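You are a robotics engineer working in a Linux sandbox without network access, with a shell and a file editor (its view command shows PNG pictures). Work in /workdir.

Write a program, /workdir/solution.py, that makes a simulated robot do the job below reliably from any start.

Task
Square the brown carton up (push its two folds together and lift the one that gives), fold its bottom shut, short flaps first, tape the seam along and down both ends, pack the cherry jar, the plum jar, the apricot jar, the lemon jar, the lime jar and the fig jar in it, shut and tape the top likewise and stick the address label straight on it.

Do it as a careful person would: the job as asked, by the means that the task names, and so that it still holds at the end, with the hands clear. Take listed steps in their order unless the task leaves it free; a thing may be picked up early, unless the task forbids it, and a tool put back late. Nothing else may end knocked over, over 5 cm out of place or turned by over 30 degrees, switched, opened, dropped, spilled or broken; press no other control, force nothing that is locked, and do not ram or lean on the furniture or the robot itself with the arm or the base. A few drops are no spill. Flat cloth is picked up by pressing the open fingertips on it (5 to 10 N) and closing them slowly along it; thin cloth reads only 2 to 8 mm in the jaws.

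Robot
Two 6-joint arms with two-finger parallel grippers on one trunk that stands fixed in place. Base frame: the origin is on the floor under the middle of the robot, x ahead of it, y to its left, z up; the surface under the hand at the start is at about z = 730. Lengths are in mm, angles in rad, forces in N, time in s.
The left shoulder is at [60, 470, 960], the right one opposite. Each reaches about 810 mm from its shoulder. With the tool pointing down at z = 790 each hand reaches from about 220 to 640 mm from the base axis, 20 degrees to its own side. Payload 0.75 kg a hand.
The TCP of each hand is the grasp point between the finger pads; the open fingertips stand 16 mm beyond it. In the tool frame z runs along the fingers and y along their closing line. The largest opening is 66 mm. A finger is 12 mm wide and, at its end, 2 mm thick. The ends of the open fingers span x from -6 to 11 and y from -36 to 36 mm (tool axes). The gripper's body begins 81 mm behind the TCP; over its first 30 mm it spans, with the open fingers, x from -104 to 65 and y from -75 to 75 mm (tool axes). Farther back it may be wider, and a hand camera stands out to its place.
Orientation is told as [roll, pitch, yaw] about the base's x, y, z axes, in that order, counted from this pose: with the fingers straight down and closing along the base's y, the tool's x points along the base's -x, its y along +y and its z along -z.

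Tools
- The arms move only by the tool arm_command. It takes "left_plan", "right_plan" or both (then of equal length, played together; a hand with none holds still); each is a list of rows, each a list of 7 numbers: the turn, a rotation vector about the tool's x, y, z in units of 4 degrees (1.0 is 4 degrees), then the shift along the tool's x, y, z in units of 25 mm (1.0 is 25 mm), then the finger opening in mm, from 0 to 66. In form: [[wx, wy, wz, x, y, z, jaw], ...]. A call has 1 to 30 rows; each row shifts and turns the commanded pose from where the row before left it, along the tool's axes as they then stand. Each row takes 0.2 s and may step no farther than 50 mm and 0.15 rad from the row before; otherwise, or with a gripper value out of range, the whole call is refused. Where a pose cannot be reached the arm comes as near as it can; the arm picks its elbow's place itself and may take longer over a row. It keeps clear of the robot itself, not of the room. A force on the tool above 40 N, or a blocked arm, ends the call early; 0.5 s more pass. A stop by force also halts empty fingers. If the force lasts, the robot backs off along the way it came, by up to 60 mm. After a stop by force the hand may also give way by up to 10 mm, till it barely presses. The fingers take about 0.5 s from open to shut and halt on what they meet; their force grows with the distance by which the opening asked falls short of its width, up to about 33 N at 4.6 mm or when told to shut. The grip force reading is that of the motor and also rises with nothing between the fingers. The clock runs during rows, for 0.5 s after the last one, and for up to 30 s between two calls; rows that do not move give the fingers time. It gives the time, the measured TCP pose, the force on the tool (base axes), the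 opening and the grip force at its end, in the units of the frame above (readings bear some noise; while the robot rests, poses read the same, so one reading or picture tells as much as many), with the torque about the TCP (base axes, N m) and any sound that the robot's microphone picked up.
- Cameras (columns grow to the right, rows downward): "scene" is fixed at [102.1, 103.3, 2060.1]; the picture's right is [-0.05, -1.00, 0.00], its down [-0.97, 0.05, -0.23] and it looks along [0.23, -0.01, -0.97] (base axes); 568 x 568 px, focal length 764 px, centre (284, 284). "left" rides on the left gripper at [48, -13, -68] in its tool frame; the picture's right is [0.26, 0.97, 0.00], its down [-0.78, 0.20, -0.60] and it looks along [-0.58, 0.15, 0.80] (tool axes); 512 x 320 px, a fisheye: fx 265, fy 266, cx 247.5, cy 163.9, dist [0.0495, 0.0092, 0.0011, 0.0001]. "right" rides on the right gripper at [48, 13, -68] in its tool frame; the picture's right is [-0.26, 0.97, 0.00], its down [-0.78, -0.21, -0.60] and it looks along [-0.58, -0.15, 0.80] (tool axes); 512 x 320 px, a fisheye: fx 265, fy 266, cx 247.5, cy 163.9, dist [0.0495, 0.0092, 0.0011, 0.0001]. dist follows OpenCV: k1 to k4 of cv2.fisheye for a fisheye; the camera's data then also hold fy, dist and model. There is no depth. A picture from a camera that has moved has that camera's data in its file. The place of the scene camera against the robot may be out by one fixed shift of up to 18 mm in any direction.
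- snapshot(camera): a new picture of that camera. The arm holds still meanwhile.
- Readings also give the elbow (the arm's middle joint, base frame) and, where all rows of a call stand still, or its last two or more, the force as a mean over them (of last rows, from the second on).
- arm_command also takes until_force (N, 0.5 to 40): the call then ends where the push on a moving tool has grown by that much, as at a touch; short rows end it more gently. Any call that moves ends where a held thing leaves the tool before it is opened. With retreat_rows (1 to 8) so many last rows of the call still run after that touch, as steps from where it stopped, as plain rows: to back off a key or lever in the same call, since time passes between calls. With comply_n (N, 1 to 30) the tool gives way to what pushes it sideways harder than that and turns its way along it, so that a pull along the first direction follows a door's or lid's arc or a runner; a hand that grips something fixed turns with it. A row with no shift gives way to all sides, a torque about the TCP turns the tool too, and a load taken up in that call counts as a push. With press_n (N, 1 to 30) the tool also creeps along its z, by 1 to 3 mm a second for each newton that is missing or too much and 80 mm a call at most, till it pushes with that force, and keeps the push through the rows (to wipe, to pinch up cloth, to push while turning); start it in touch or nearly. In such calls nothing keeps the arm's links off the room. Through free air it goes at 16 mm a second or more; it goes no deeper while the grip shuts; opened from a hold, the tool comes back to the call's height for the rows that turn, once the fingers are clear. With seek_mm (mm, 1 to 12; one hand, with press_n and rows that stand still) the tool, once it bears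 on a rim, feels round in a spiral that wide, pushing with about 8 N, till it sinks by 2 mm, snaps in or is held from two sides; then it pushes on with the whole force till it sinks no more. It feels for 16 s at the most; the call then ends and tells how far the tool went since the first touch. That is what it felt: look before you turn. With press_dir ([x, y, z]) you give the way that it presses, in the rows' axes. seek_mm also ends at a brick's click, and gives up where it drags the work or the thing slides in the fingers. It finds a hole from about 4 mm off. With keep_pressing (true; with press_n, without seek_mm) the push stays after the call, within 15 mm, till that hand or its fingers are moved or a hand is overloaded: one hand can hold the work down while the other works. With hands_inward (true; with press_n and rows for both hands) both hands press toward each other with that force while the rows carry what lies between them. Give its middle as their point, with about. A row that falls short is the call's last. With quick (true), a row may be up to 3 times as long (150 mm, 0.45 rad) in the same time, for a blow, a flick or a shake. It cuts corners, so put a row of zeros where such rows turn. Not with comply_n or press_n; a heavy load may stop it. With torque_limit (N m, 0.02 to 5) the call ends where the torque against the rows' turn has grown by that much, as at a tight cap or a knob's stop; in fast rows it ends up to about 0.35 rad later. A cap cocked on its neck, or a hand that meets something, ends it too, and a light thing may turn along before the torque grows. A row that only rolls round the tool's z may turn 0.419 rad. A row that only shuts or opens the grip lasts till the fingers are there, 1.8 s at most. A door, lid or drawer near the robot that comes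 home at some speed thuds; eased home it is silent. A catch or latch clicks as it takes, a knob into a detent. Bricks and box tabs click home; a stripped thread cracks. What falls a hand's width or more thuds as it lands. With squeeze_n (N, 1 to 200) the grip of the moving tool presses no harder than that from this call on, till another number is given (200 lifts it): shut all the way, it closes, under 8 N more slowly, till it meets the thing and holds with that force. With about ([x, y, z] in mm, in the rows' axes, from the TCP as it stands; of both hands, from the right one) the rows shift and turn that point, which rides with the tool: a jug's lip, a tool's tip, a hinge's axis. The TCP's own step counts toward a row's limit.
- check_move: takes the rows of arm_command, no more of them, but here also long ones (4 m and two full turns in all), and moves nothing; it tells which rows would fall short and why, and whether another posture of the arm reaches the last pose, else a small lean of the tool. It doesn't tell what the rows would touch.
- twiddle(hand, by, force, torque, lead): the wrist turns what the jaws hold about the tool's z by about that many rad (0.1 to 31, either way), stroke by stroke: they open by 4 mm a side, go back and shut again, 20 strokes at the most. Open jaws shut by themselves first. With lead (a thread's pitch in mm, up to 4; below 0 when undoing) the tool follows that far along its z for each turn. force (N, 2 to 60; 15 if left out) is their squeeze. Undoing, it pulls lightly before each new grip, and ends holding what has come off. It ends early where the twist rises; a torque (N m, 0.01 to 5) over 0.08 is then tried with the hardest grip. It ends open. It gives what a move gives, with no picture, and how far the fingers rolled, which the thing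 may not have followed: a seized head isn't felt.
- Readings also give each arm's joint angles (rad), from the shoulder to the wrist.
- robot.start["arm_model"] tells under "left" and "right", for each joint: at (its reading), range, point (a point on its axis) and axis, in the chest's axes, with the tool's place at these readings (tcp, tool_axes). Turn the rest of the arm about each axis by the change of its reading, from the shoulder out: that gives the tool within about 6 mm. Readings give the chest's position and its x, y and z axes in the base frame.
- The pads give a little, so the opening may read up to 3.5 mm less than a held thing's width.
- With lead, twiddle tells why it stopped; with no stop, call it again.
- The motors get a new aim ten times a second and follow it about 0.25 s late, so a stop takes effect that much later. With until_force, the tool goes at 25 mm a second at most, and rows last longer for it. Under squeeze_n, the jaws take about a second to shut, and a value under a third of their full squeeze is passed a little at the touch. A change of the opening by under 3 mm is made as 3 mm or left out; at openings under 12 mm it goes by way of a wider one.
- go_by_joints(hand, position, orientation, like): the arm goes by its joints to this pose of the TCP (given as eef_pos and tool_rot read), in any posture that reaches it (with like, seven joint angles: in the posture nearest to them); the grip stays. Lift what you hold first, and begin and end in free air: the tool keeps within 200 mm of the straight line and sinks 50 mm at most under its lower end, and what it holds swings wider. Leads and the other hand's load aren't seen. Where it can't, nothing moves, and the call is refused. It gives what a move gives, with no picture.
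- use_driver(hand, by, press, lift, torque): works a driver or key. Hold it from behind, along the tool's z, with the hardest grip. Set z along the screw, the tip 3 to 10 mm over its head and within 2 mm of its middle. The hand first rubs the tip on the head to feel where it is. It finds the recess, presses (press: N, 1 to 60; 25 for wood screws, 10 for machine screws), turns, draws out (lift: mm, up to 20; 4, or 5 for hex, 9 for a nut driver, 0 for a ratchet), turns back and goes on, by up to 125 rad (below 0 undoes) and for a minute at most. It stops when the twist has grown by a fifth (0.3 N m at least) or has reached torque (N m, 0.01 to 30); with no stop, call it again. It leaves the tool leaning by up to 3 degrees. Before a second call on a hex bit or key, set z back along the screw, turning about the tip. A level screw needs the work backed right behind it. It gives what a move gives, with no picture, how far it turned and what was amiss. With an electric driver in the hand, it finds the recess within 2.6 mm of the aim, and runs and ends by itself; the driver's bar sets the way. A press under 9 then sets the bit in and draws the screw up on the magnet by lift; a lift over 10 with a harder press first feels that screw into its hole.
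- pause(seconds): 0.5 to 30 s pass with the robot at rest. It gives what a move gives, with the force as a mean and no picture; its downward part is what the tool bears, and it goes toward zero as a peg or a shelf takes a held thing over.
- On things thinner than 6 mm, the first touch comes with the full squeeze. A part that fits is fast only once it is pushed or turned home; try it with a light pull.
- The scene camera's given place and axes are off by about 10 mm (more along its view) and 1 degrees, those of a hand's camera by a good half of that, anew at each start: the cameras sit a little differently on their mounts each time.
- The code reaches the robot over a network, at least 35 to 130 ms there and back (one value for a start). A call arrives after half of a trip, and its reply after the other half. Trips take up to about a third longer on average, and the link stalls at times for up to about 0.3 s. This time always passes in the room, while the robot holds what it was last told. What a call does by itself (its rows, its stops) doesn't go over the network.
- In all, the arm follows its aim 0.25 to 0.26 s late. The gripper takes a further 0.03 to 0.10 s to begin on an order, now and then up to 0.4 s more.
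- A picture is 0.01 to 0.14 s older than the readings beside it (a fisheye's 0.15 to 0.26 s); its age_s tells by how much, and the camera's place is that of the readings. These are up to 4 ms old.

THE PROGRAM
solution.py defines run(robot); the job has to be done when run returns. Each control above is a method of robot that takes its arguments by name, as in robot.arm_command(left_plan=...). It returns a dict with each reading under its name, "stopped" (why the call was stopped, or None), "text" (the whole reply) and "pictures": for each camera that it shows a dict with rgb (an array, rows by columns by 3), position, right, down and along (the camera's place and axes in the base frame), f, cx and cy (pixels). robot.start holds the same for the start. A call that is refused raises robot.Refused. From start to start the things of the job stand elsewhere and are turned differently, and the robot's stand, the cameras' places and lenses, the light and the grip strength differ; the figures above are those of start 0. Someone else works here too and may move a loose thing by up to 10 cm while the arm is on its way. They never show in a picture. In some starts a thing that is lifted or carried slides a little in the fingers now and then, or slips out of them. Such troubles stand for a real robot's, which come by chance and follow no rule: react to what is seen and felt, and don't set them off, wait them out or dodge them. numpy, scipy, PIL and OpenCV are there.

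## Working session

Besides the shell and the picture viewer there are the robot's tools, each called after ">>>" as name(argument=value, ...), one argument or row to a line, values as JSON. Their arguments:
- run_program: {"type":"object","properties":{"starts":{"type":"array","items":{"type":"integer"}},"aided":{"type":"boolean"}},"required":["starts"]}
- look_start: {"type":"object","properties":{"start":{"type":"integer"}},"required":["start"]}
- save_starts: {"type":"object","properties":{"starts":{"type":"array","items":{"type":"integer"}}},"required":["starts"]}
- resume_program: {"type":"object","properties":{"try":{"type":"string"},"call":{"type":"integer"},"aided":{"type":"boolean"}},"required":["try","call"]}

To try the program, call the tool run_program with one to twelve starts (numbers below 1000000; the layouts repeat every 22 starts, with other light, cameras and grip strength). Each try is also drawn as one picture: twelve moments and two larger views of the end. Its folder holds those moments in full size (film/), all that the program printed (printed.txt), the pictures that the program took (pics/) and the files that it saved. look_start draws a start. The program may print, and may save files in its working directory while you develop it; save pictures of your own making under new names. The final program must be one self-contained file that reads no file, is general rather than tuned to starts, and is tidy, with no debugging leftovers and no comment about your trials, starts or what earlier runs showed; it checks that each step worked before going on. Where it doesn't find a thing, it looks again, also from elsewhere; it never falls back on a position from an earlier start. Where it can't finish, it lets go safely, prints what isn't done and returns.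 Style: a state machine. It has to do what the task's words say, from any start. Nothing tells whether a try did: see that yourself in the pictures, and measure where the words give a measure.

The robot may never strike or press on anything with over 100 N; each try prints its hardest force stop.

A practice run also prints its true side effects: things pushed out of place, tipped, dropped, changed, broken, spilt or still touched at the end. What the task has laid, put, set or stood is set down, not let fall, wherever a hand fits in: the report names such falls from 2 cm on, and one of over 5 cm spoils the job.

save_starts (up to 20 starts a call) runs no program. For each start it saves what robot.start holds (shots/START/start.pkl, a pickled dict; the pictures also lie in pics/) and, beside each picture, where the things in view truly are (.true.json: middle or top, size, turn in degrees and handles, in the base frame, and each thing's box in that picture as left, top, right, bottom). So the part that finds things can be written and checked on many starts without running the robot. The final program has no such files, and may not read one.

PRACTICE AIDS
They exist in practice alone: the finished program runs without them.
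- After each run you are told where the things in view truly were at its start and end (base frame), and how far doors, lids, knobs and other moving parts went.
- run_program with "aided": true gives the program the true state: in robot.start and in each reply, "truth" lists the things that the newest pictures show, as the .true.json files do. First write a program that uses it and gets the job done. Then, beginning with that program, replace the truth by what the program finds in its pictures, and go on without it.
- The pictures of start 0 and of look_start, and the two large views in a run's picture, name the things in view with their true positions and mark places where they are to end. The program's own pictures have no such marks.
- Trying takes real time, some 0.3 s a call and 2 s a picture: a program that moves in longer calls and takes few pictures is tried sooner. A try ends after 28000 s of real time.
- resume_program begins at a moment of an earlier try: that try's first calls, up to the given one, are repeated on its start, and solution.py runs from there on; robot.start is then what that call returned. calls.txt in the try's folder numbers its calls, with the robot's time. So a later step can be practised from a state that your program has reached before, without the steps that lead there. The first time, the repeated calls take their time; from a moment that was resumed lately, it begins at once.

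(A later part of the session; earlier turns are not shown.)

```bash
cd /workdir && ls && wc -l src/*.py dev/*.py && cat src/a_core.py
```

```text
__pycache__
dev
pics
runs
shots
solution.py
src
start0
v
   475 src/a_core.py
   183 src/b_jars.py
   149 src/c_travel.py
    49 src/d_carton.py
    32 src/e_gun.py
   465 src/f_job.py
    71 dev/box.py
    45 dev/calfit.py
     7 dev/crop.py
    23 dev/dbg.py
    45 dev/design.py
    39 dev/dry.py
    14 dev/dry_stubs.py
    20 dev/e1.py
    29 dev/e10.py
    16 dev/e11.py
    16 dev/e12.py
    31 dev/e13.py
    25 dev/e14.py
    15 dev/e15.py
    13 dev/e16.py
    22 dev/e17.py
    17 dev/e18.py
    26 dev/e19.py
    19 dev/e2.py
    30 dev/e20.py
    33 dev/e21.py
    25 dev/e22.py
    16 dev/e23.py
    21 dev/e24.py
    22 dev/e25.py
    23 dev/e26.py
    19 dev/e3.py
    11 dev/e4.py
    18 dev/e5.py
    18 dev/e6.py
    16 dev/e7.py
     6 dev/e8.py
    24 dev/e9.py
    24 dev/env.py
    10 dev/f1.py
    26 dev/f2.py
    14 dev/fric.py
    29 dev/gun.py
   128 dev/harness.py
    21 dev/layouts.py
   179 dev/lib.py
    12 dev/mk.py
    27 dev/q1.py
     6 dev/q2.py
    25 dev/s1.py
    22 dev/s2.py
    15 dev/s3.py
    14 dev/s4.py
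    11 dev/s5.py
    12 dev/s6.py
     9 dev/s7.py
    17 dev/s8.py
    10 dev/s9.py
    15 dev/sheet.py
    15 dev/stiff.py
    15 dev/t_cal.py
    11 dev/t_cal2.py
    15 dev/t_fing.py
    21 dev/t_lids.py
    21 dev/t_mod.py
    25 dev/tools.py
    15 dev/x1.py
    16 dev/x2.py
    18 dev/x3.py
    18 dev/x4.py
     4 dev/x5.py
  2948 total
"""Set up a flat carton, tape its bottom, pack six jars, tape its top and label it.

Lengths are in mm and in the base frame; poses are 4 x 4 matrices.
"""
import math

import cv2
import numpy as np
from scipy.optimize import least_squares

# ---------------------------------------------------------------- geometry

TABLE = 730.0
X, Y, Z = np.eye(3)
DOWN = np.diag([-1.0, 1.0, -1.0])
SIDE = {'left': 1.0, 'right': -1.0}
NO_PUSH = np.zeros(3)


def vec(*values):
    return np.array(values, float)


def unit(v):
    return np.asarray(v, float) / np.linalg.norm(v)


def cross(a, b):
    return vec(a[1] * b[2] - a[2] * b[1], a[2] * b[0] - a[0] * b[2], a[0] * b[1] - a[1] * b[0])


def sin(deg):
    return math.sin(math.radians(deg))


def cos(deg):
    return math.cos(math.radians(deg))


def wrap(deg, period=360.0):
    return (deg + period / 2) % period - period / 2


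def heading(v):
    return math.degrees(math.atan2(v[1], v[0]))


def level(deg):
    return vec(cos(deg), sin(deg), 0)


def spin(w):
    """The rotation matrix of a rotation vector."""
    return cv2.Rodrigues(np.array(w, float))[0]


def turn(axis, deg):
    return spin(unit(axis) * math.radians(deg))


def rotvec(R):
    w = vec(R[2, 1] - R[1, 2], R[0, 2] - R[2, 0], R[1, 0] - R[0, 1]) / 2
    s, c = np.linalg.norm(w), (np.trace(R) - 1) / 2
    if s < 1e-6:
        return w if c > 0 else cv2.Rodrigues(np.array(R))[0].ravel()
    return w * math.atan2(s, c) / s


def pose(p, R=np.eye(3)):
    T = np.eye(4)
    T[:3, :3], T[:3, 3] = R, p
    return T


def inv(T):
    return pose(-T[:3, :3].T @ T[:3, 3], T[:3, :3].T)


def apply(T, p):
    return np.asarray(p, float) @ T[:3, :3].T + T[:3, 3]


def shifted(T, d):
    return pose(T[:3, 3] + d, T[:3, :3])


def backed(T, mm):
    """The tool pose drawn back along its fingers."""
    return shifted(T, -mm * T[:3, 2])


def about(p, axis, deg):
    R = turn(axis, deg)
    return pose(np.asarray(p) - R @ p, R)


def aim(z, y):
    """Tool axes with the fingers along z, closing as nearly as may be along y."""
    z = unit(z)
    y = unit(np.asarray(y, float) - z * np.dot(y, z))
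    return np.column_stack([cross(y, z), y, z])


def leaning(d, deg):
    """The direction that leans from straight down toward the level direction d."""
    return unit(d) * sin(deg) - Z * cos(deg)


def tip(p, R):
    """The tool pose that has its fingertips at p."""
    return pose(np.asarray(p, float) - 16 * R[:, 2], R)


def blend(A, B, t):
    return pose(A[:3, 3] + t * (B[:3, 3] - A[:3, 3]), A[:3, :3] @ spin(t * rotvec(A[:3, :3].T @ B[:3, :3])))


def apart(A, B):
    """Distance and angle (degrees) between two poses."""
    return np.linalg.norm(A[:3, 3] - B[:3, 3]), math.degrees(np.linalg.norm(rotvec(A[:3, :3].T @ B[:3, :3])))


def steps(A, B, mm, deg):
    distance, angle = apart(A, B)
    return max(1, math.ceil(max(distance / mm, angle / deg) - 1e-6))


def between(A, B, n):
    return [blend(A, B, (i + 1) / n) for i in range(n)]


class Trouble(Exception):
    """A step did not work out."""


# ---------------------------------------------------------------- kinematics

RANGE = np.array([[-3.054, 3.054], [-1.815, 1.221], [0.035, 3.106], [-3.054, 3.054], [-1.832, 2.199], [-3.054, 3.054]])
UPPER_ARM, FOREARM, HAND, ELBOW_BEND = 305.94, 300.0, 200.0, 0.1974
PLAY = np.radians([0.22, 1.05, 0.52, 0.17, 0.26, 0.24])  # friction lets a joint trail its aim by this much
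SAG = np.radians([0, 0.3, 0.1, 0, 0, 0])
STIFFNESS = vec(200, 185, 400, 65, 250, 30)  # N m / rad


def shoulder(side):
    return vec(60, 470 * SIDE[side], 960)


def roll_z(a):
    c, s = math.cos(a), math.sin(a)
    return np.array([[c, -s, 0], [s, c, 0], [0, 0, 1]])


def pitch_y(a):
    c, s = math.cos(a), math.sin(a)
    return np.array([[c, 0, s], [0, 1, 0], [-s, 0, c]])


def chain(side, q):
    """The tool pose, and a point and the direction of each joint's axis."""
    s, base = -SIDE[side], shoulder(side)
    waist = roll_z(s * q[0])
    elbow = base + waist @ pitch_y(q[1] + ELBOW_BEND)[:, 2] * UPPER_ARM
    fore = waist @ pitch_y(q[1] + q[2]) @ roll_z(s * q[3])
    wrist = elbow + fore[:, 2] * FOREARM
    R = fore @ pitch_y(q[4]) @ roll_z(s * q[5])
    axes = [s * Z, waist[:, 1], waist[:, 1], s * fore[:, 2], fore[:, 1], s * R[:, 2]]
    return pose(wrist + R[:, 2] * HAND, R), np.array([base, base, elbow, wrist, wrist, wrist]), np.array(axes)


def forward(side, q):
    return chain(side, q)[0]


def jacobian(side, q):
    """How the TCP shifts (m) and turns with each joint."""
    T, points, axes = chain(side, q)
    return np.vstack([np.cross(axes, T[:3, 3] - points).T / 1000, axes.T])


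def postures(side, T):
    """The two sets of joint angles that give the pose; none if it is too far."""
    s = -SIDE[side]
    w = T[:3, 3] - HAND * T[:3, 2] - shoulder(side)
    d = np.linalg.norm(w)
    if not 20 < d < UPPER_ARM + FOREARM - 0.01:
        return []
    waist = math.atan2(w[1], w[0])
    lift = math.atan2(math.hypot(w[0], w[1]), w[2]) - math.acos((UPPER_ARM ** 2 + d ** 2 - FOREARM ** 2) / (2 * UPPER_ARM * d))
    bend = math.pi - math.acos((UPPER_ARM ** 2 + FOREARM ** 2 - d ** 2) / (2 * UPPER_ARM * FOREARM))
    M = (roll_z(waist) @ pitch_y(lift + bend)).T @ T[:3, :3]
    return [vec(s * waist, lift - ELBOW_BEND, bend + ELBOW_BEND, s * math.atan2(k * M[1, 2], k * M[0, 2]),
                k * math.acos(min(1, max(-1, M[2, 2]))), s * math.atan2(k * M[2, 1], -k * M[2, 0])) for k in (1, -1)]


def nearest_posture(side, T, q):
    options = postures(side, T)
    for option in options:
        option[[3, 5]] += 2 * math.pi * np.round((q - option)[[3, 5]] / (2 * math.pi))
    return min(options, key=lambda option: np.abs(option - q).sum(), default=None)


def wrist_bend(a, b):
    """On the step between two postures: the least bend of the wrist, and how much the hand swings about it."""
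    first, last = (q[4] * vec(math.cos(q[3]), math.sin(q[3])) for q in (a, b))
    swing = last - first
    return np.linalg.norm(first + swing * np.clip(-first @ swing / (swing @ swing + 1e-12), 0, 1)), np.linalg.norm(swing)


def hasty(a, b):
    """Whether the step between two postures is too long for one row; a nearly straight wrist needs very short ones."""
    bend, swing = wrist_bend(a, b)
    return np.abs(a - b).max() > 0.3 or bend < 0.13 and swing > 0.015


def margin(side, q):
    """Room (rad) to the joints' ends and, in like measure, before the left elbow swings out to the room's wall."""
    if q is None:
        return -1.0
    outward = -math.sin(q[0]) * math.sin(q[1] + ELBOW_BEND) * UPPER_ARM if side == 'left' and q[0] > 0 else 0
    return min(np.min(q - RANGE[:, 0]), np.min(RANGE[:, 1] - q), (60 - outward) / 100)


# ---------------------------------------------------------------- pictures

def _mount(position, right, down):
    z = unit(cross(right, down))
    return pose(position, aim(z, down))


MOUNT = {'left': _mount([47.6, -12.6, -67.3], [0.26, 0.97, 0], [-0.78, 0.2, -0.6]),
         'right': _mount([47.6, 12.6, -68.9], [-0.26, 0.97, 0], [-0.78, -0.21, -0.6])}


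def viewpoint(side, target, direction, distance, right):
    """The tool pose from which the hand's camera looks at the target."""
    z = unit(direction)
    return pose(np.asarray(target) - distance * z, aim(z, cross(z, right))) @ inv(MOUNT[side])


class Picture:
    def __init__(self, camera, data):
        self.camera, self.rgb = camera, np.ascontiguousarray(data['rgb'], np.uint8)
        self.fisheye = data.get('model') == 'fisheye'
        self.T = self.told = pose(data['position'], aim(data['along'], data['down']))
        self.focal, self.centre = vec(data['f'], data.get('fy', data['f'])), vec(data['cx'], data['cy'])
        self.dist = np.asarray(data.get('dist', [0] * 4), float)

    def bend(self, angle):
        k, a2 = self.dist, angle * angle
        return angle * (1 + a2 * (k[0] + a2 * (k[1] + a2 * (k[2] + a2 * k[3]))))

    def project(self, points, T=None):
        T = self.T if T is None else T
        p = (np.asarray(points, float) - T[:3, 3]) @ T[:3, :3]
        if not self.fisheye:
            return self.centre + self.focal * p[..., :2] / np.maximum(p[..., 2:], 1.0)
        r = np.maximum(np.hypot(p[..., 0], p[..., 1]), 1e-9)
        return self.centre + self.focal * p[..., :2] * (self.bend(np.arctan2(r, p[..., 2])) / r)[..., None]

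    def ray(self, pixels):
        m = (np.asarray(pixels, float) - self.centre) / self.focal
        depth = np.ones(m.shape[:-1])
        if self.fisheye:
            r = np.maximum(np.hypot(m[..., 0], m[..., 1]), 1e-9)
            angle = r
            for _ in range(8):
                angle = angle * r / self.bend(angle)
            m, depth = m * (np.sin(angle) / r)[..., None], np.cos(angle)
        d = np.concatenate([m, depth[..., None]], -1)
        return d / np.linalg.norm(d, axis=-1, keepdims=True) @ self.T[:3, :3].T

    def on_level(self, pixels, z):
        d, origin = self.ray(pixels), self.T[:3, 3]
        return origin + d * ((z - origin[2]) / d[..., 2])[..., None]

    def shows(self, pixels, border=2):
        return np.all((pixels >= border) & (pixels <= np.array(self.rgb.shape[1::-1]) - 1 - border), axis=-1)

    def sample(self, pixels, image=None):
        """The picture's values at a two-dimensional array of pixel places."""
        pixels = pixels.astype(np.float32)
        return cv2.remap(self.rgb if image is None else image, pixels[..., 0], pixels[..., 1], cv2.INTER_LINEAR,
                         borderMode=cv2.BORDER_REPLICATE)


# ---------------------------------------------------------------- the arms

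class Arm:
    """What is known of one arm. Its angles are the true ones: the readings plus an offset."""

    def __init__(self, side, reading):
        self.side, self.offset, self.mount = side, np.zeros(6), np.eye(4)
        self.jaw, self.bearing = reading[side + '_finger_gap'], np.zeros(3)
        self.read(reading)
        self.restart()

    def read(self, reading):
        roll, pitch, yaw = reading[self.side + '_tool_rot']
        self.told = pose(reading[self.side + '_eef_pos'], roll_z(yaw) @ pitch_y(pitch) @ spin(X * roll) @ DOWN)
        self.angles = np.delete(reading[self.side + '_joint angles'], 2)
        self.gap, self.force = reading[self.side + '_finger_gap'], vec(*reading[self.side + '_force'])

    def restart(self):
        """Take the present pose as the commanded one."""
        self.sent, self.goal = self.told, self.q
        self.way, self.trim, self.push = np.zeros(6), np.zeros(6), np.zeros(3)

    @property
    def q(self):
        return self.angles + self.offset

    @property
    def at(self):
        return self.corrected(self.told, self.angles)

    @property
    def aimed(self):
        return forward(self.side, self.goal)

    def corrected(self, told, angles):
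        return told @ inv(forward(self.side, angles)) @ forward(self.side, angles + self.offset)

    def follow_wrist(self):
        """A wrist that came near straight may have gone on bent the other way."""
        if np.abs(self.goal - self.q).max() > 1.5:
            self.goal, self.trim = nearest_posture(self.side, self.aimed, self.q), np.zeros(6)

    def note_way(self, change):
        self.way = np.clip(self.way + change / np.maximum(0.004, PLAY / 4), -1, 1)

    def command_for(self, q, push):
        """The pose to send so that the joints come to q and the tool's bearing point pushes with that force."""
        self.note_way(q - self.goal)
        self.goal = q
        lever = forward(self.side, q)[:3, :3] @ self.bearing / 1000
        strain = jacobian(self.side, q).T @ np.append(push, cross(lever, push)) / STIFFNESS
        return forward(self.side, q - self.offset + self.trim + PLAY * self.way - SAG + strain)


class Rig:
    """Moves the two arms to true poses, and takes pictures with true camera places."""

    def __init__(self, robot):
        self.robot, self.reading = robot, robot.start
        self.arms = {side: Arm(side, robot.start) for side in SIDE}
        self.scene_shift = np.eye(4)
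        self.heard, self.still = set(), True

    def __getitem__(self, side):
        return self.arms[side]

    def call(self, name, **arguments):
        try:
            self.reading = getattr(self.robot, name)(**arguments)
        except self.robot.Refused as refusal:
            raise Trouble(f'{name} was refused: {refusal}') from refusal
        self.still = name == 'pause' or self.still and name == 'snapshot'
        if 'left_eef_pos' in self.reading:
            for arm in self.arms.values():
                arm.read(self.reading)
        self.heard |= {sound for sound in ('rip', 'snap', 'thud') for line in self.reading['text'].split('\n')
                       if line.startswith('heard') and sound in line}
        return self.reading

    def picture(self, camera):
        if not self.still and camera != 'scene':
            self.call('pause', seconds=0.5)
        picture = Picture(camera, self.call('snapshot', camera=camera)['pictures'][camera])
        picture.angles = None if camera == 'scene' else self[camera].angles
        picture.hand = None if camera == 'scene' else self[camera].told
        self.place(picture)
        return picture

    def place(self, picture):
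        if picture.camera == 'scene':
            picture.T = picture.told @ self.scene_shift
        else:
            arm = self[picture.camera]
            picture.T = forward(arm.side, picture.angles + arm.offset) @ MOUNT[arm.side] @ arm.mount

    def move(self, mm=40.0, deg=7.0, jaw=None, push=None, hold=0, **paths):
        """Take one hand or both in straight lines through poses, at mm and deg a row at the most."""
        paths = {side: [path] if isinstance(path, np.ndarray) else list(path) for side, path in paths.items()}
        legs = max(map(len, paths.values()))
        poses = {side: [self[side].aimed] for side in paths}
        for leg in range(legs):
            ends = {side: path[min(leg, len(path) - 1)] for side, path in paths.items()}
            n = max(steps(poses[side][-1], ends[side], mm, deg) for side in paths)
            for side in paths:
                poses[side] += between(poses[side][-1], ends[side], n)
        tracks, row = {side: [self[side].goal] for side in paths}, 1
        while row < len(poses[side]):
            ahead = {side: nearest_posture(side, poses[side][row], tracks[side][-1]) for side in paths}
            for side, q in ahead.items():
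                if q is None or margin(side, q - self[side].offset) < 0.02:
                    raise Trouble(f'the {side} hand cannot reach {np.round(poses[side][row][:3, 3])}')
            if any(hasty(tracks[side][-1], q) and steps(*poses[side][row - 1:row + 1], 1, 0.3) > 1 for side, q in ahead.items()):
                for P in poses.values():
                    P.insert(row, blend(P[row - 1], P[row], 0.5))
                continue
            tracks, row = {side: tracks[side] + [q] for side, q in ahead.items()}, row + 1
        self.play({side: track[1:] for side, track in tracks.items()}, jaw, push, hold)

    def play(self, tracks, jaw=None, push=None, hold=0):
        """Send equally long lists of postures; the push changes evenly on the way."""
        poses = {side: [self[side].sent] for side in tracks}
        pushes = {side: (self[side].push, self.pick(push, side, self[side].push)) for side in tracks}
        count = len(next(iter(tracks.values())))
        for i in range(count):
            ends = {side: self[side].command_for(tracks[side][i], old + (new - old) * (i + 1) / count)
                    for side, (old, new) in pushes.items()}
            n = max(steps(poses[side][-1], ends[side], 49, 8.5) for side in tracks)
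            for side in tracks:
                poses[side] += between(poses[side][-1], ends[side], n)
        rows = {}
        for side, P in poses.items():
            arm = self[side]
            arm.sent, arm.push, arm.jaw = P[-1], pushes[side][1], self.pick(jaw, side, arm.jaw)
            shifts = [inv(A) @ B for A, B in zip(P, P[1:])] + [np.eye(4)] * hold
            rows[side] = [[*(np.degrees(rotvec(D[:3, :3])) / 4).tolist(), *(D[:3, 3] / 25).tolist(), float(arm.jaw)] for D in shifts]
        for first in range(0, len(next(iter(rows.values()))), 30):
            reply = self.call('arm_command', **{side + '_plan': plan[first:first + 30] for side, plan in rows.items()})
            if reply['stopped'] or 'short by' in reply['text']:
                for side in tracks:
                    self[side].restart()
                raise Trouble(f"a move was cut short: {reply['stopped'] or 'out of reach'}")
        for side in tracks:
            self[side].follow_wrist()

    @staticmethod
    def pick(value, side, default):
        value = value.get(side) if isinstance(value, dict) else value
        return default if value is None else value

    def grip(self, side, jaw, hold=0):
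        self.play({side: [self[side].goal]}, jaw, None, hold)

    def settle(self, *sides, within=1.5):
        """In free air, trim the commands till the hands are where they are meant to be."""
        for _ in range(3):
            off = [side for side in sides if apart(self[side].at, self[side].aimed)[0] > within]
            if not off:
                return
            for side in off:
                arm = self[side]
                wanted, now = arm.aimed, arm.at
                miss = np.append((wanted - now)[:3, 3] / 1000, rotvec(wanted[:3, :3] @ now[:3, :3].T))
                error = np.clip(np.linalg.lstsq(jacobian(side, arm.goal), miss, rcond=0.03)[0], -0.05, 0.05)
                error[np.abs(error) < 0.0015] = 0
                arm.trim = arm.trim + error
                arm.way = np.where(error == 0, arm.way, np.sign(error))
            self.play({side: [self[side].goal] for side in off})

    def touch_down(self, *sides, reach=7):
        """Creep on downward, in steps, till each hand sinks no more. Gives how far below its present aim each one rests."""
        start, met = {side: self[side].aimed[2, 3] for side in sides}, {}
        for _ in range(reach):
            before = {side: self[side].at[2, 3] for side in sides if side not in met}
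            self.move(**{side: shifted(self[side].aimed, -3 * Z) for side in before}, hold=1)
            for side, height in before.items():
                now = self[side].at[2, 3]
                if height - now < 1.2 and now - self[side].aimed[2, 3] > 2:
                    met[side] = start[side] - now
            if len(met) == len(sides):
                return [met[side] for side in sides]
        raise Trouble('nothing was felt under the hand')

    def go_by_joints(self, side, q):
        arm = self[side]
        T = forward(side, q - arm.offset)
        R = T[:3, :3] @ DOWN
        self.call('go_by_joints', hand=side, position=T[:3, 3].tolist(), like=np.insert(q - arm.offset, 2, 0).tolist(),
                  orientation=[math.atan2(R[2, 1], R[2, 2]), -math.asin(np.clip(R[2, 0], -1, 1)), math.atan2(R[1, 0], R[0, 0])])
        arm.restart()
```

```bash
cd /workdir && cat src/c_travel.py src/d_carton.py src/e_gun.py
```

```text
# ---------------------------------------------------------------- travel through free air

PARK = vec(0.55, -0.35, 1.93, 0, 1.56, 0)
# Balls that cover a hand: x, y, z in tool axes, and the radius.
HAND_BALLS = np.array([[2, -34, 8, 9], [2, 34, 8, 9], [-6, -42, -35, 20], [-6, 42, -35, 20], [-8, -58, -92, 22], [-8, 58, -92, 22],
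                       [-8, 0, -105, 36], [47, 0, -84, 22], [-80, 0, -100, 30], [0, 0, -155, 45], [0, 0, -205, 45]], float)


class Block:
    """A box-shaped obstacle: its pose and its half sizes."""

    def __init__(self, T, half):
        self.into, self.half = inv(T), np.asarray(half, float)

    def distance(self, points):
        out = np.abs(apply(self.into, points)) - self.half
        return np.linalg.norm(np.maximum(out, 0), axis=-1) + np.minimum(out.max(-1), 0)


ROOM = [Block(pose([500, 0, 640]), [900, 900, 140]),  # the table and the low things on it
        Block(pose([0, 0, 740]), [172, 900, 98]),  # the robot's stand
        Block(pose([790, 350, 800], turn(Y, 35)), [70, 330, 250])]  # the leaflet


def arm_balls(side, q, load=()):
    T, joints, _ = chain(side, q)
    balls = np.vstack([HAND_BALLS, *load])
    forearm = np.linspace(joints[2], joints[3], 4, endpoint=False)
    return np.vstack([apply(T, balls[:, :3]), forearm]), np.append(balls[:, 3], [42] * 4)


def other(side):
    return 'right' if side == 'left' else 'left'


class Traveller(Rig):
    """A rig that finds its own way between the places where it works."""

    def __init__(self, robot):
        super().__init__(robot)
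        self.blocks, self.loads = {}, {side: () for side in SIDE}

    def clearance(self, side, q, beside=None):
        points, radii = arm_balls(side, q, self.loads[side])
        room = min(np.min(block.distance(points) - radii) for block in [*ROOM, *self.blocks.values()])
        theirs, sizes = arm_balls(other(side), self[other(side)].goal if beside is None else beside, self.loads[other(side)])
        return min(room, np.min(np.linalg.norm(points[:, None] - theirs, axis=-1) - radii[:, None] - sizes))

    def ease(self, side, q, path):
        """The least margin from the joints' ends, a straight wrist and the furniture on the way from posture q through the poses."""
        worst = 0.35
        for A, B in zip(path[:1] + path, path):
            for T in between(A, B, steps(A, B, 40, 8)):
                last, q = q, nearest_posture(side, T, q)
                if q is None:
                    return -1.0
                points, radii = arm_balls(side, q, self.loads[side])
                room = min(np.min(block.distance(points) - radii) for block in ROOM[1:])
                worst = min(worst, margin(side, q - self[side].offset), 2 * wrist_bend(last, q)[0] - 0.1, 0.1 + room / 100)
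        return worst

    def can(self, side, paths, least=0.25):
        return any(self.ease(side, q, path) > least for path in paths for q in postures(side, path[0])[:1])

    def entry(self, side, paths):
        """Of equally good paths, the one that the arm follows best, and the posture in which to begin it."""
        options = []
        for path in paths:
            for q in postures(side, path[0]):
                room = self.ease(side, q, path)
                if room > 0.04:
                    flipped = q[4] < 0.15
                    options.append((room * 8 - np.abs(q - PARK)[3:].sum() / 3 - 2 * flipped, q, path))
        if not options:
            raise Trouble(f'the {side} hand has no way to work at {np.round(paths[0][0][:3, 3])}')
        return max(options, key=lambda option: option[0])[1:]

    def raised(self, side, q, height):
        """Postures that have the tool of posture q higher up."""
        T = forward(side, q)
        options = [nearest_posture(side, shifted(T, (max(height - T[2, 3], 0)) * Z + toward), q)
                   for toward in (0 * Z, 70 * unit((shoulder(side) - T[:3, 3]) * (1, 1, 0)))]
        return [option for option in options if margin(side, option) > 0.08 and option[4] * q[4] > 0][:1]

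    def route(self, side, q):
        start = self[side].goal
        routes = [[q]]
        for height in (940, 1040, 1120):
            up, down = self.raised(side, start, height), self.raised(side, q, height)
            routes += [down + [q], up + [q], up + down + [q], up + [PARK] + down + [q]]
        floor = min(20, self.clearance(side, start) - 2, self.clearance(side, q) - 2)

        def cost(stops):
            legs = list(zip([start] + stops, stops))
            room = min(self.clearance(side, p) for a, b in legs for p in np.linspace(a, b, 11))
            return max(floor - room, 0) + sum(np.max(np.abs(b - a) * (2, 2, 2, 1, 1, 1)) + 0.1 for a, b in legs)

        return min(routes, key=cost)

    def track(self, side, stops):
        """The postures, row by row, on the way through the stops."""
        track, pace = [self[side].goal], 0.65 if len(self.loads[side]) else 1.0
        for q in stops:
            n = max(steps(forward(side, track[-1]), forward(side, q), 42 * pace, 7.5 * pace), math.ceil(np.abs(q - track[-1]).max() / 0.2))
            track += list(np.linspace(track[-1], q, n + 1)[1:])
        return track[1:]

    def follow(self, side, stops, jaw):
        """Go through the stops. Rows cannot take the wrist through straight, so there it goes by its joints."""
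        start, ahead = self[side].goal, []
        for stop in stops:
            if start[4] * stop[4] < 0:
                straight, bend = start + (stop - start) * start[4] / (start[4] - stop[4]), np.eye(6)[4] * np.sign(stop[4])
                self.play({side: self.track(side, ahead + [straight - 0.3 * bend])}, jaw, NO_PUSH)
                self.go_by_joints(side, straight + 0.3 * bend)
                ahead = []
            start, ahead = stop, ahead + [stop]
        self.play({side: self.track(side, ahead)}, jaw, NO_PUSH)

    def travel(self, jaw=None, **goals):
        """Bring one hand or both to postures, keeping clear of the room and of each other."""
        if len(goals) == 2 and all(q[4] * self[side].goal[4] > 0 for side, q in goals.items()):
            tracks = {side: self.track(side, self.route(side, q)) for side, q in goals.items()}
            n = max(map(len, tracks.values()))
            tracks = {side: track + track[-1:] * (n - len(track)) for side, track in tracks.items()}
            apiece = min(self.clearance(side, q, PARK) for side in tracks for q in tracks[side])
            if min(self.clearance('left', a, b) for a, b in zip(tracks['left'], tracks['right'])) > min(15, apiece - 1):
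                return self.play(tracks, jaw, NO_PUSH)
        for side, q in goals.items():
            self.follow(side, self.route(side, q), jaw)

    def begin(self, jaw=None, **choices):
        """Travel to the first pose of the best of each hand's paths. Gives the paths that were chosen."""
        chosen = {side: self.entry(side, paths) for side, paths in choices.items()}
        self.travel(jaw, **{side: q for side, (q, _) in chosen.items()})
        self.settle(*chosen)
        return [path for _, path in chosen.values()]

    def park(self, *sides):
        sides = [side for side in sides or SIDE if np.abs(self[side].goal - PARK).max() > 0.05]
        if sides:
            self.travel(**{side: PARK for side in sides})


def either_roll(path):
    """A path, and the same with the fingers changing places."""
    return [list(path), [T @ pose(0 * Z, turn(Z, 180)) for T in path]]


# ---------------------------------------------------------------- the carton

LONG, SHORT, DEEP, FLAP, CARD = 210.0, 150.0, 112.0, 75.0, 3.0
SHORT_FLAPS, LONG_FLAPS = (0, 2), (1, 3)


class Lying:
    """The carton flat or on its side. Its frame is on the table under the lower long wall, x toward its top end."""

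    def __init__(self, x, y, yaw, opening):
        self.values, self.opening = vec(x, y, yaw, opening), opening
        self.T = pose([x, y, TABLE], turn(Z, yaw))
        self.slope = vec(0, -cos(opening), sin(opening)) * SHORT
        self.middle = self.T @ pose(self.slope / 2)

    def block(self):
        return Block(self.middle, [DEEP / 2 + FLAP, (LONG + abs(self.slope[1])) / 2, self.slope[2] / 2 + 8])


class Standing:
    """The carton on one end. Its frame is in the middle of the upper rim, x along the long walls.

    The upper flaps are numbered from +x round to the left; their angles count inward from upright.
    """

    def __init__(self, x, y, yaw, skew, *flaps, rim):
        self.values, self.yaw, self.skew, self.flaps, self.rim = vec(x, y, yaw, skew, *flaps), yaw, skew, vec(*flaps), rim
        self.T = pose([x, y, rim], turn(Z, yaw))
        self.u, self.v, self.middle = self.T[:3, :3].T[0], self.T[:3, :3].T[1], self.T[:3, 3]

    def flap(self, i, angle=None):
        """A flap's frame: in the middle of its hinge, y out of its outer face and z toward its edge."""
        sign = 1 if i < 2 else -1
        if i in SHORT_FLAPS:
            place, outward = vec(sign * 106, 0, -4), sign * level(self.skew)
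        else:
            place, outward = sign * 76 * level(90 + self.skew), sign * Y
        return self.T @ pose(place, aim(Z, outward) @ turn(X, self.flaps[i] if angle is None else angle))

    def folded(self, angles):
        return Standing(*self.values[:4], *[angles.get(i, a) for i, a in enumerate(self.flaps)], rim=self.rim)

    def block(self):
        out = FLAP * np.sin(np.radians(np.clip(-self.flaps, 0, 90)))
        top = self.rim + FLAP * max(map(cos, self.flaps))
        return Block(shifted(self.T, ((top + TABLE) / 2 - self.rim) * Z),
                     [108 + out[::2].max(), 78 + out[1::2].max(), (top - TABLE) / 2])


# ---------------------------------------------------------------- the tape gun
# Its frame is in the roller's middle: x away from the handle, y to the side of the roll, z along the roller.

GUN_GRASP = pose([-182, 32, -4], turn(X, 180))
GUN_BALLS = np.array([[0, 0, 0, 28], [-20, 25, 0, 28], [-106, 58, 0, 58], [-200, 32, 0, 20], [-280, 32, 0, 20]], float)


def gun_load(grip):
    return np.column_stack([apply(grip, GUN_BALLS[:, :3]), GUN_BALLS[:, 3]])


GRIP_YIELD = 2.5  # degrees for each N m
BY_WALL, ON_TOP = 120.5, 14.5  # the roller's middle when it touches an end wall or the top


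def roller_way(near, first, last, far=30):
    """The stages of taping: the roller's place along the seam and its height, the gun's slant, and the force on the roller.

    The roller would stick at the carton's edges, so at each of them it leaves the carton and lands anew.
    """
    return {'to near end': [(-165, 40, near, 0, 0), (-130, -60, near, 0, 0)],
            'near end': [(-BY_WALL, -60, near, -6, 0), (-BY_WALL, -40, near, -6, 0), (-BY_WALL, 0, near, -6, 0)],
            'to top': [(-126, 14, near, 0, 0), (-116, 30, first, 0, 0), (-95, 24, first, 0, 0)],
            'first half': [(-95, ON_TOP, first, 0, 1), (-93, ON_TOP, first, 0, 6), (-70, ON_TOP, first, 0, 8),
                           (0, ON_TOP, (first + last) / 2, 0, 8)],
            'second half': [(112, ON_TOP, last, 0, 8)],
            'to far end': [(128, 14, (2 * last + far) / 3, 0, 0), (134, -2, far + 12, 0, 0), (130, -7, far, 0, 0)],
            'far end': [(BY_WALL, -7, far, 7, 0), (BY_WALL, -40, far, 7, 0), (BY_WALL, -62, far, 7, 0)],
            'cut': [(BY_WALL, -60, 56, 7, 0)],
            'away': [(150, -45, 50, 0, 0), (150, 70, 50, 0, 0)]}
```

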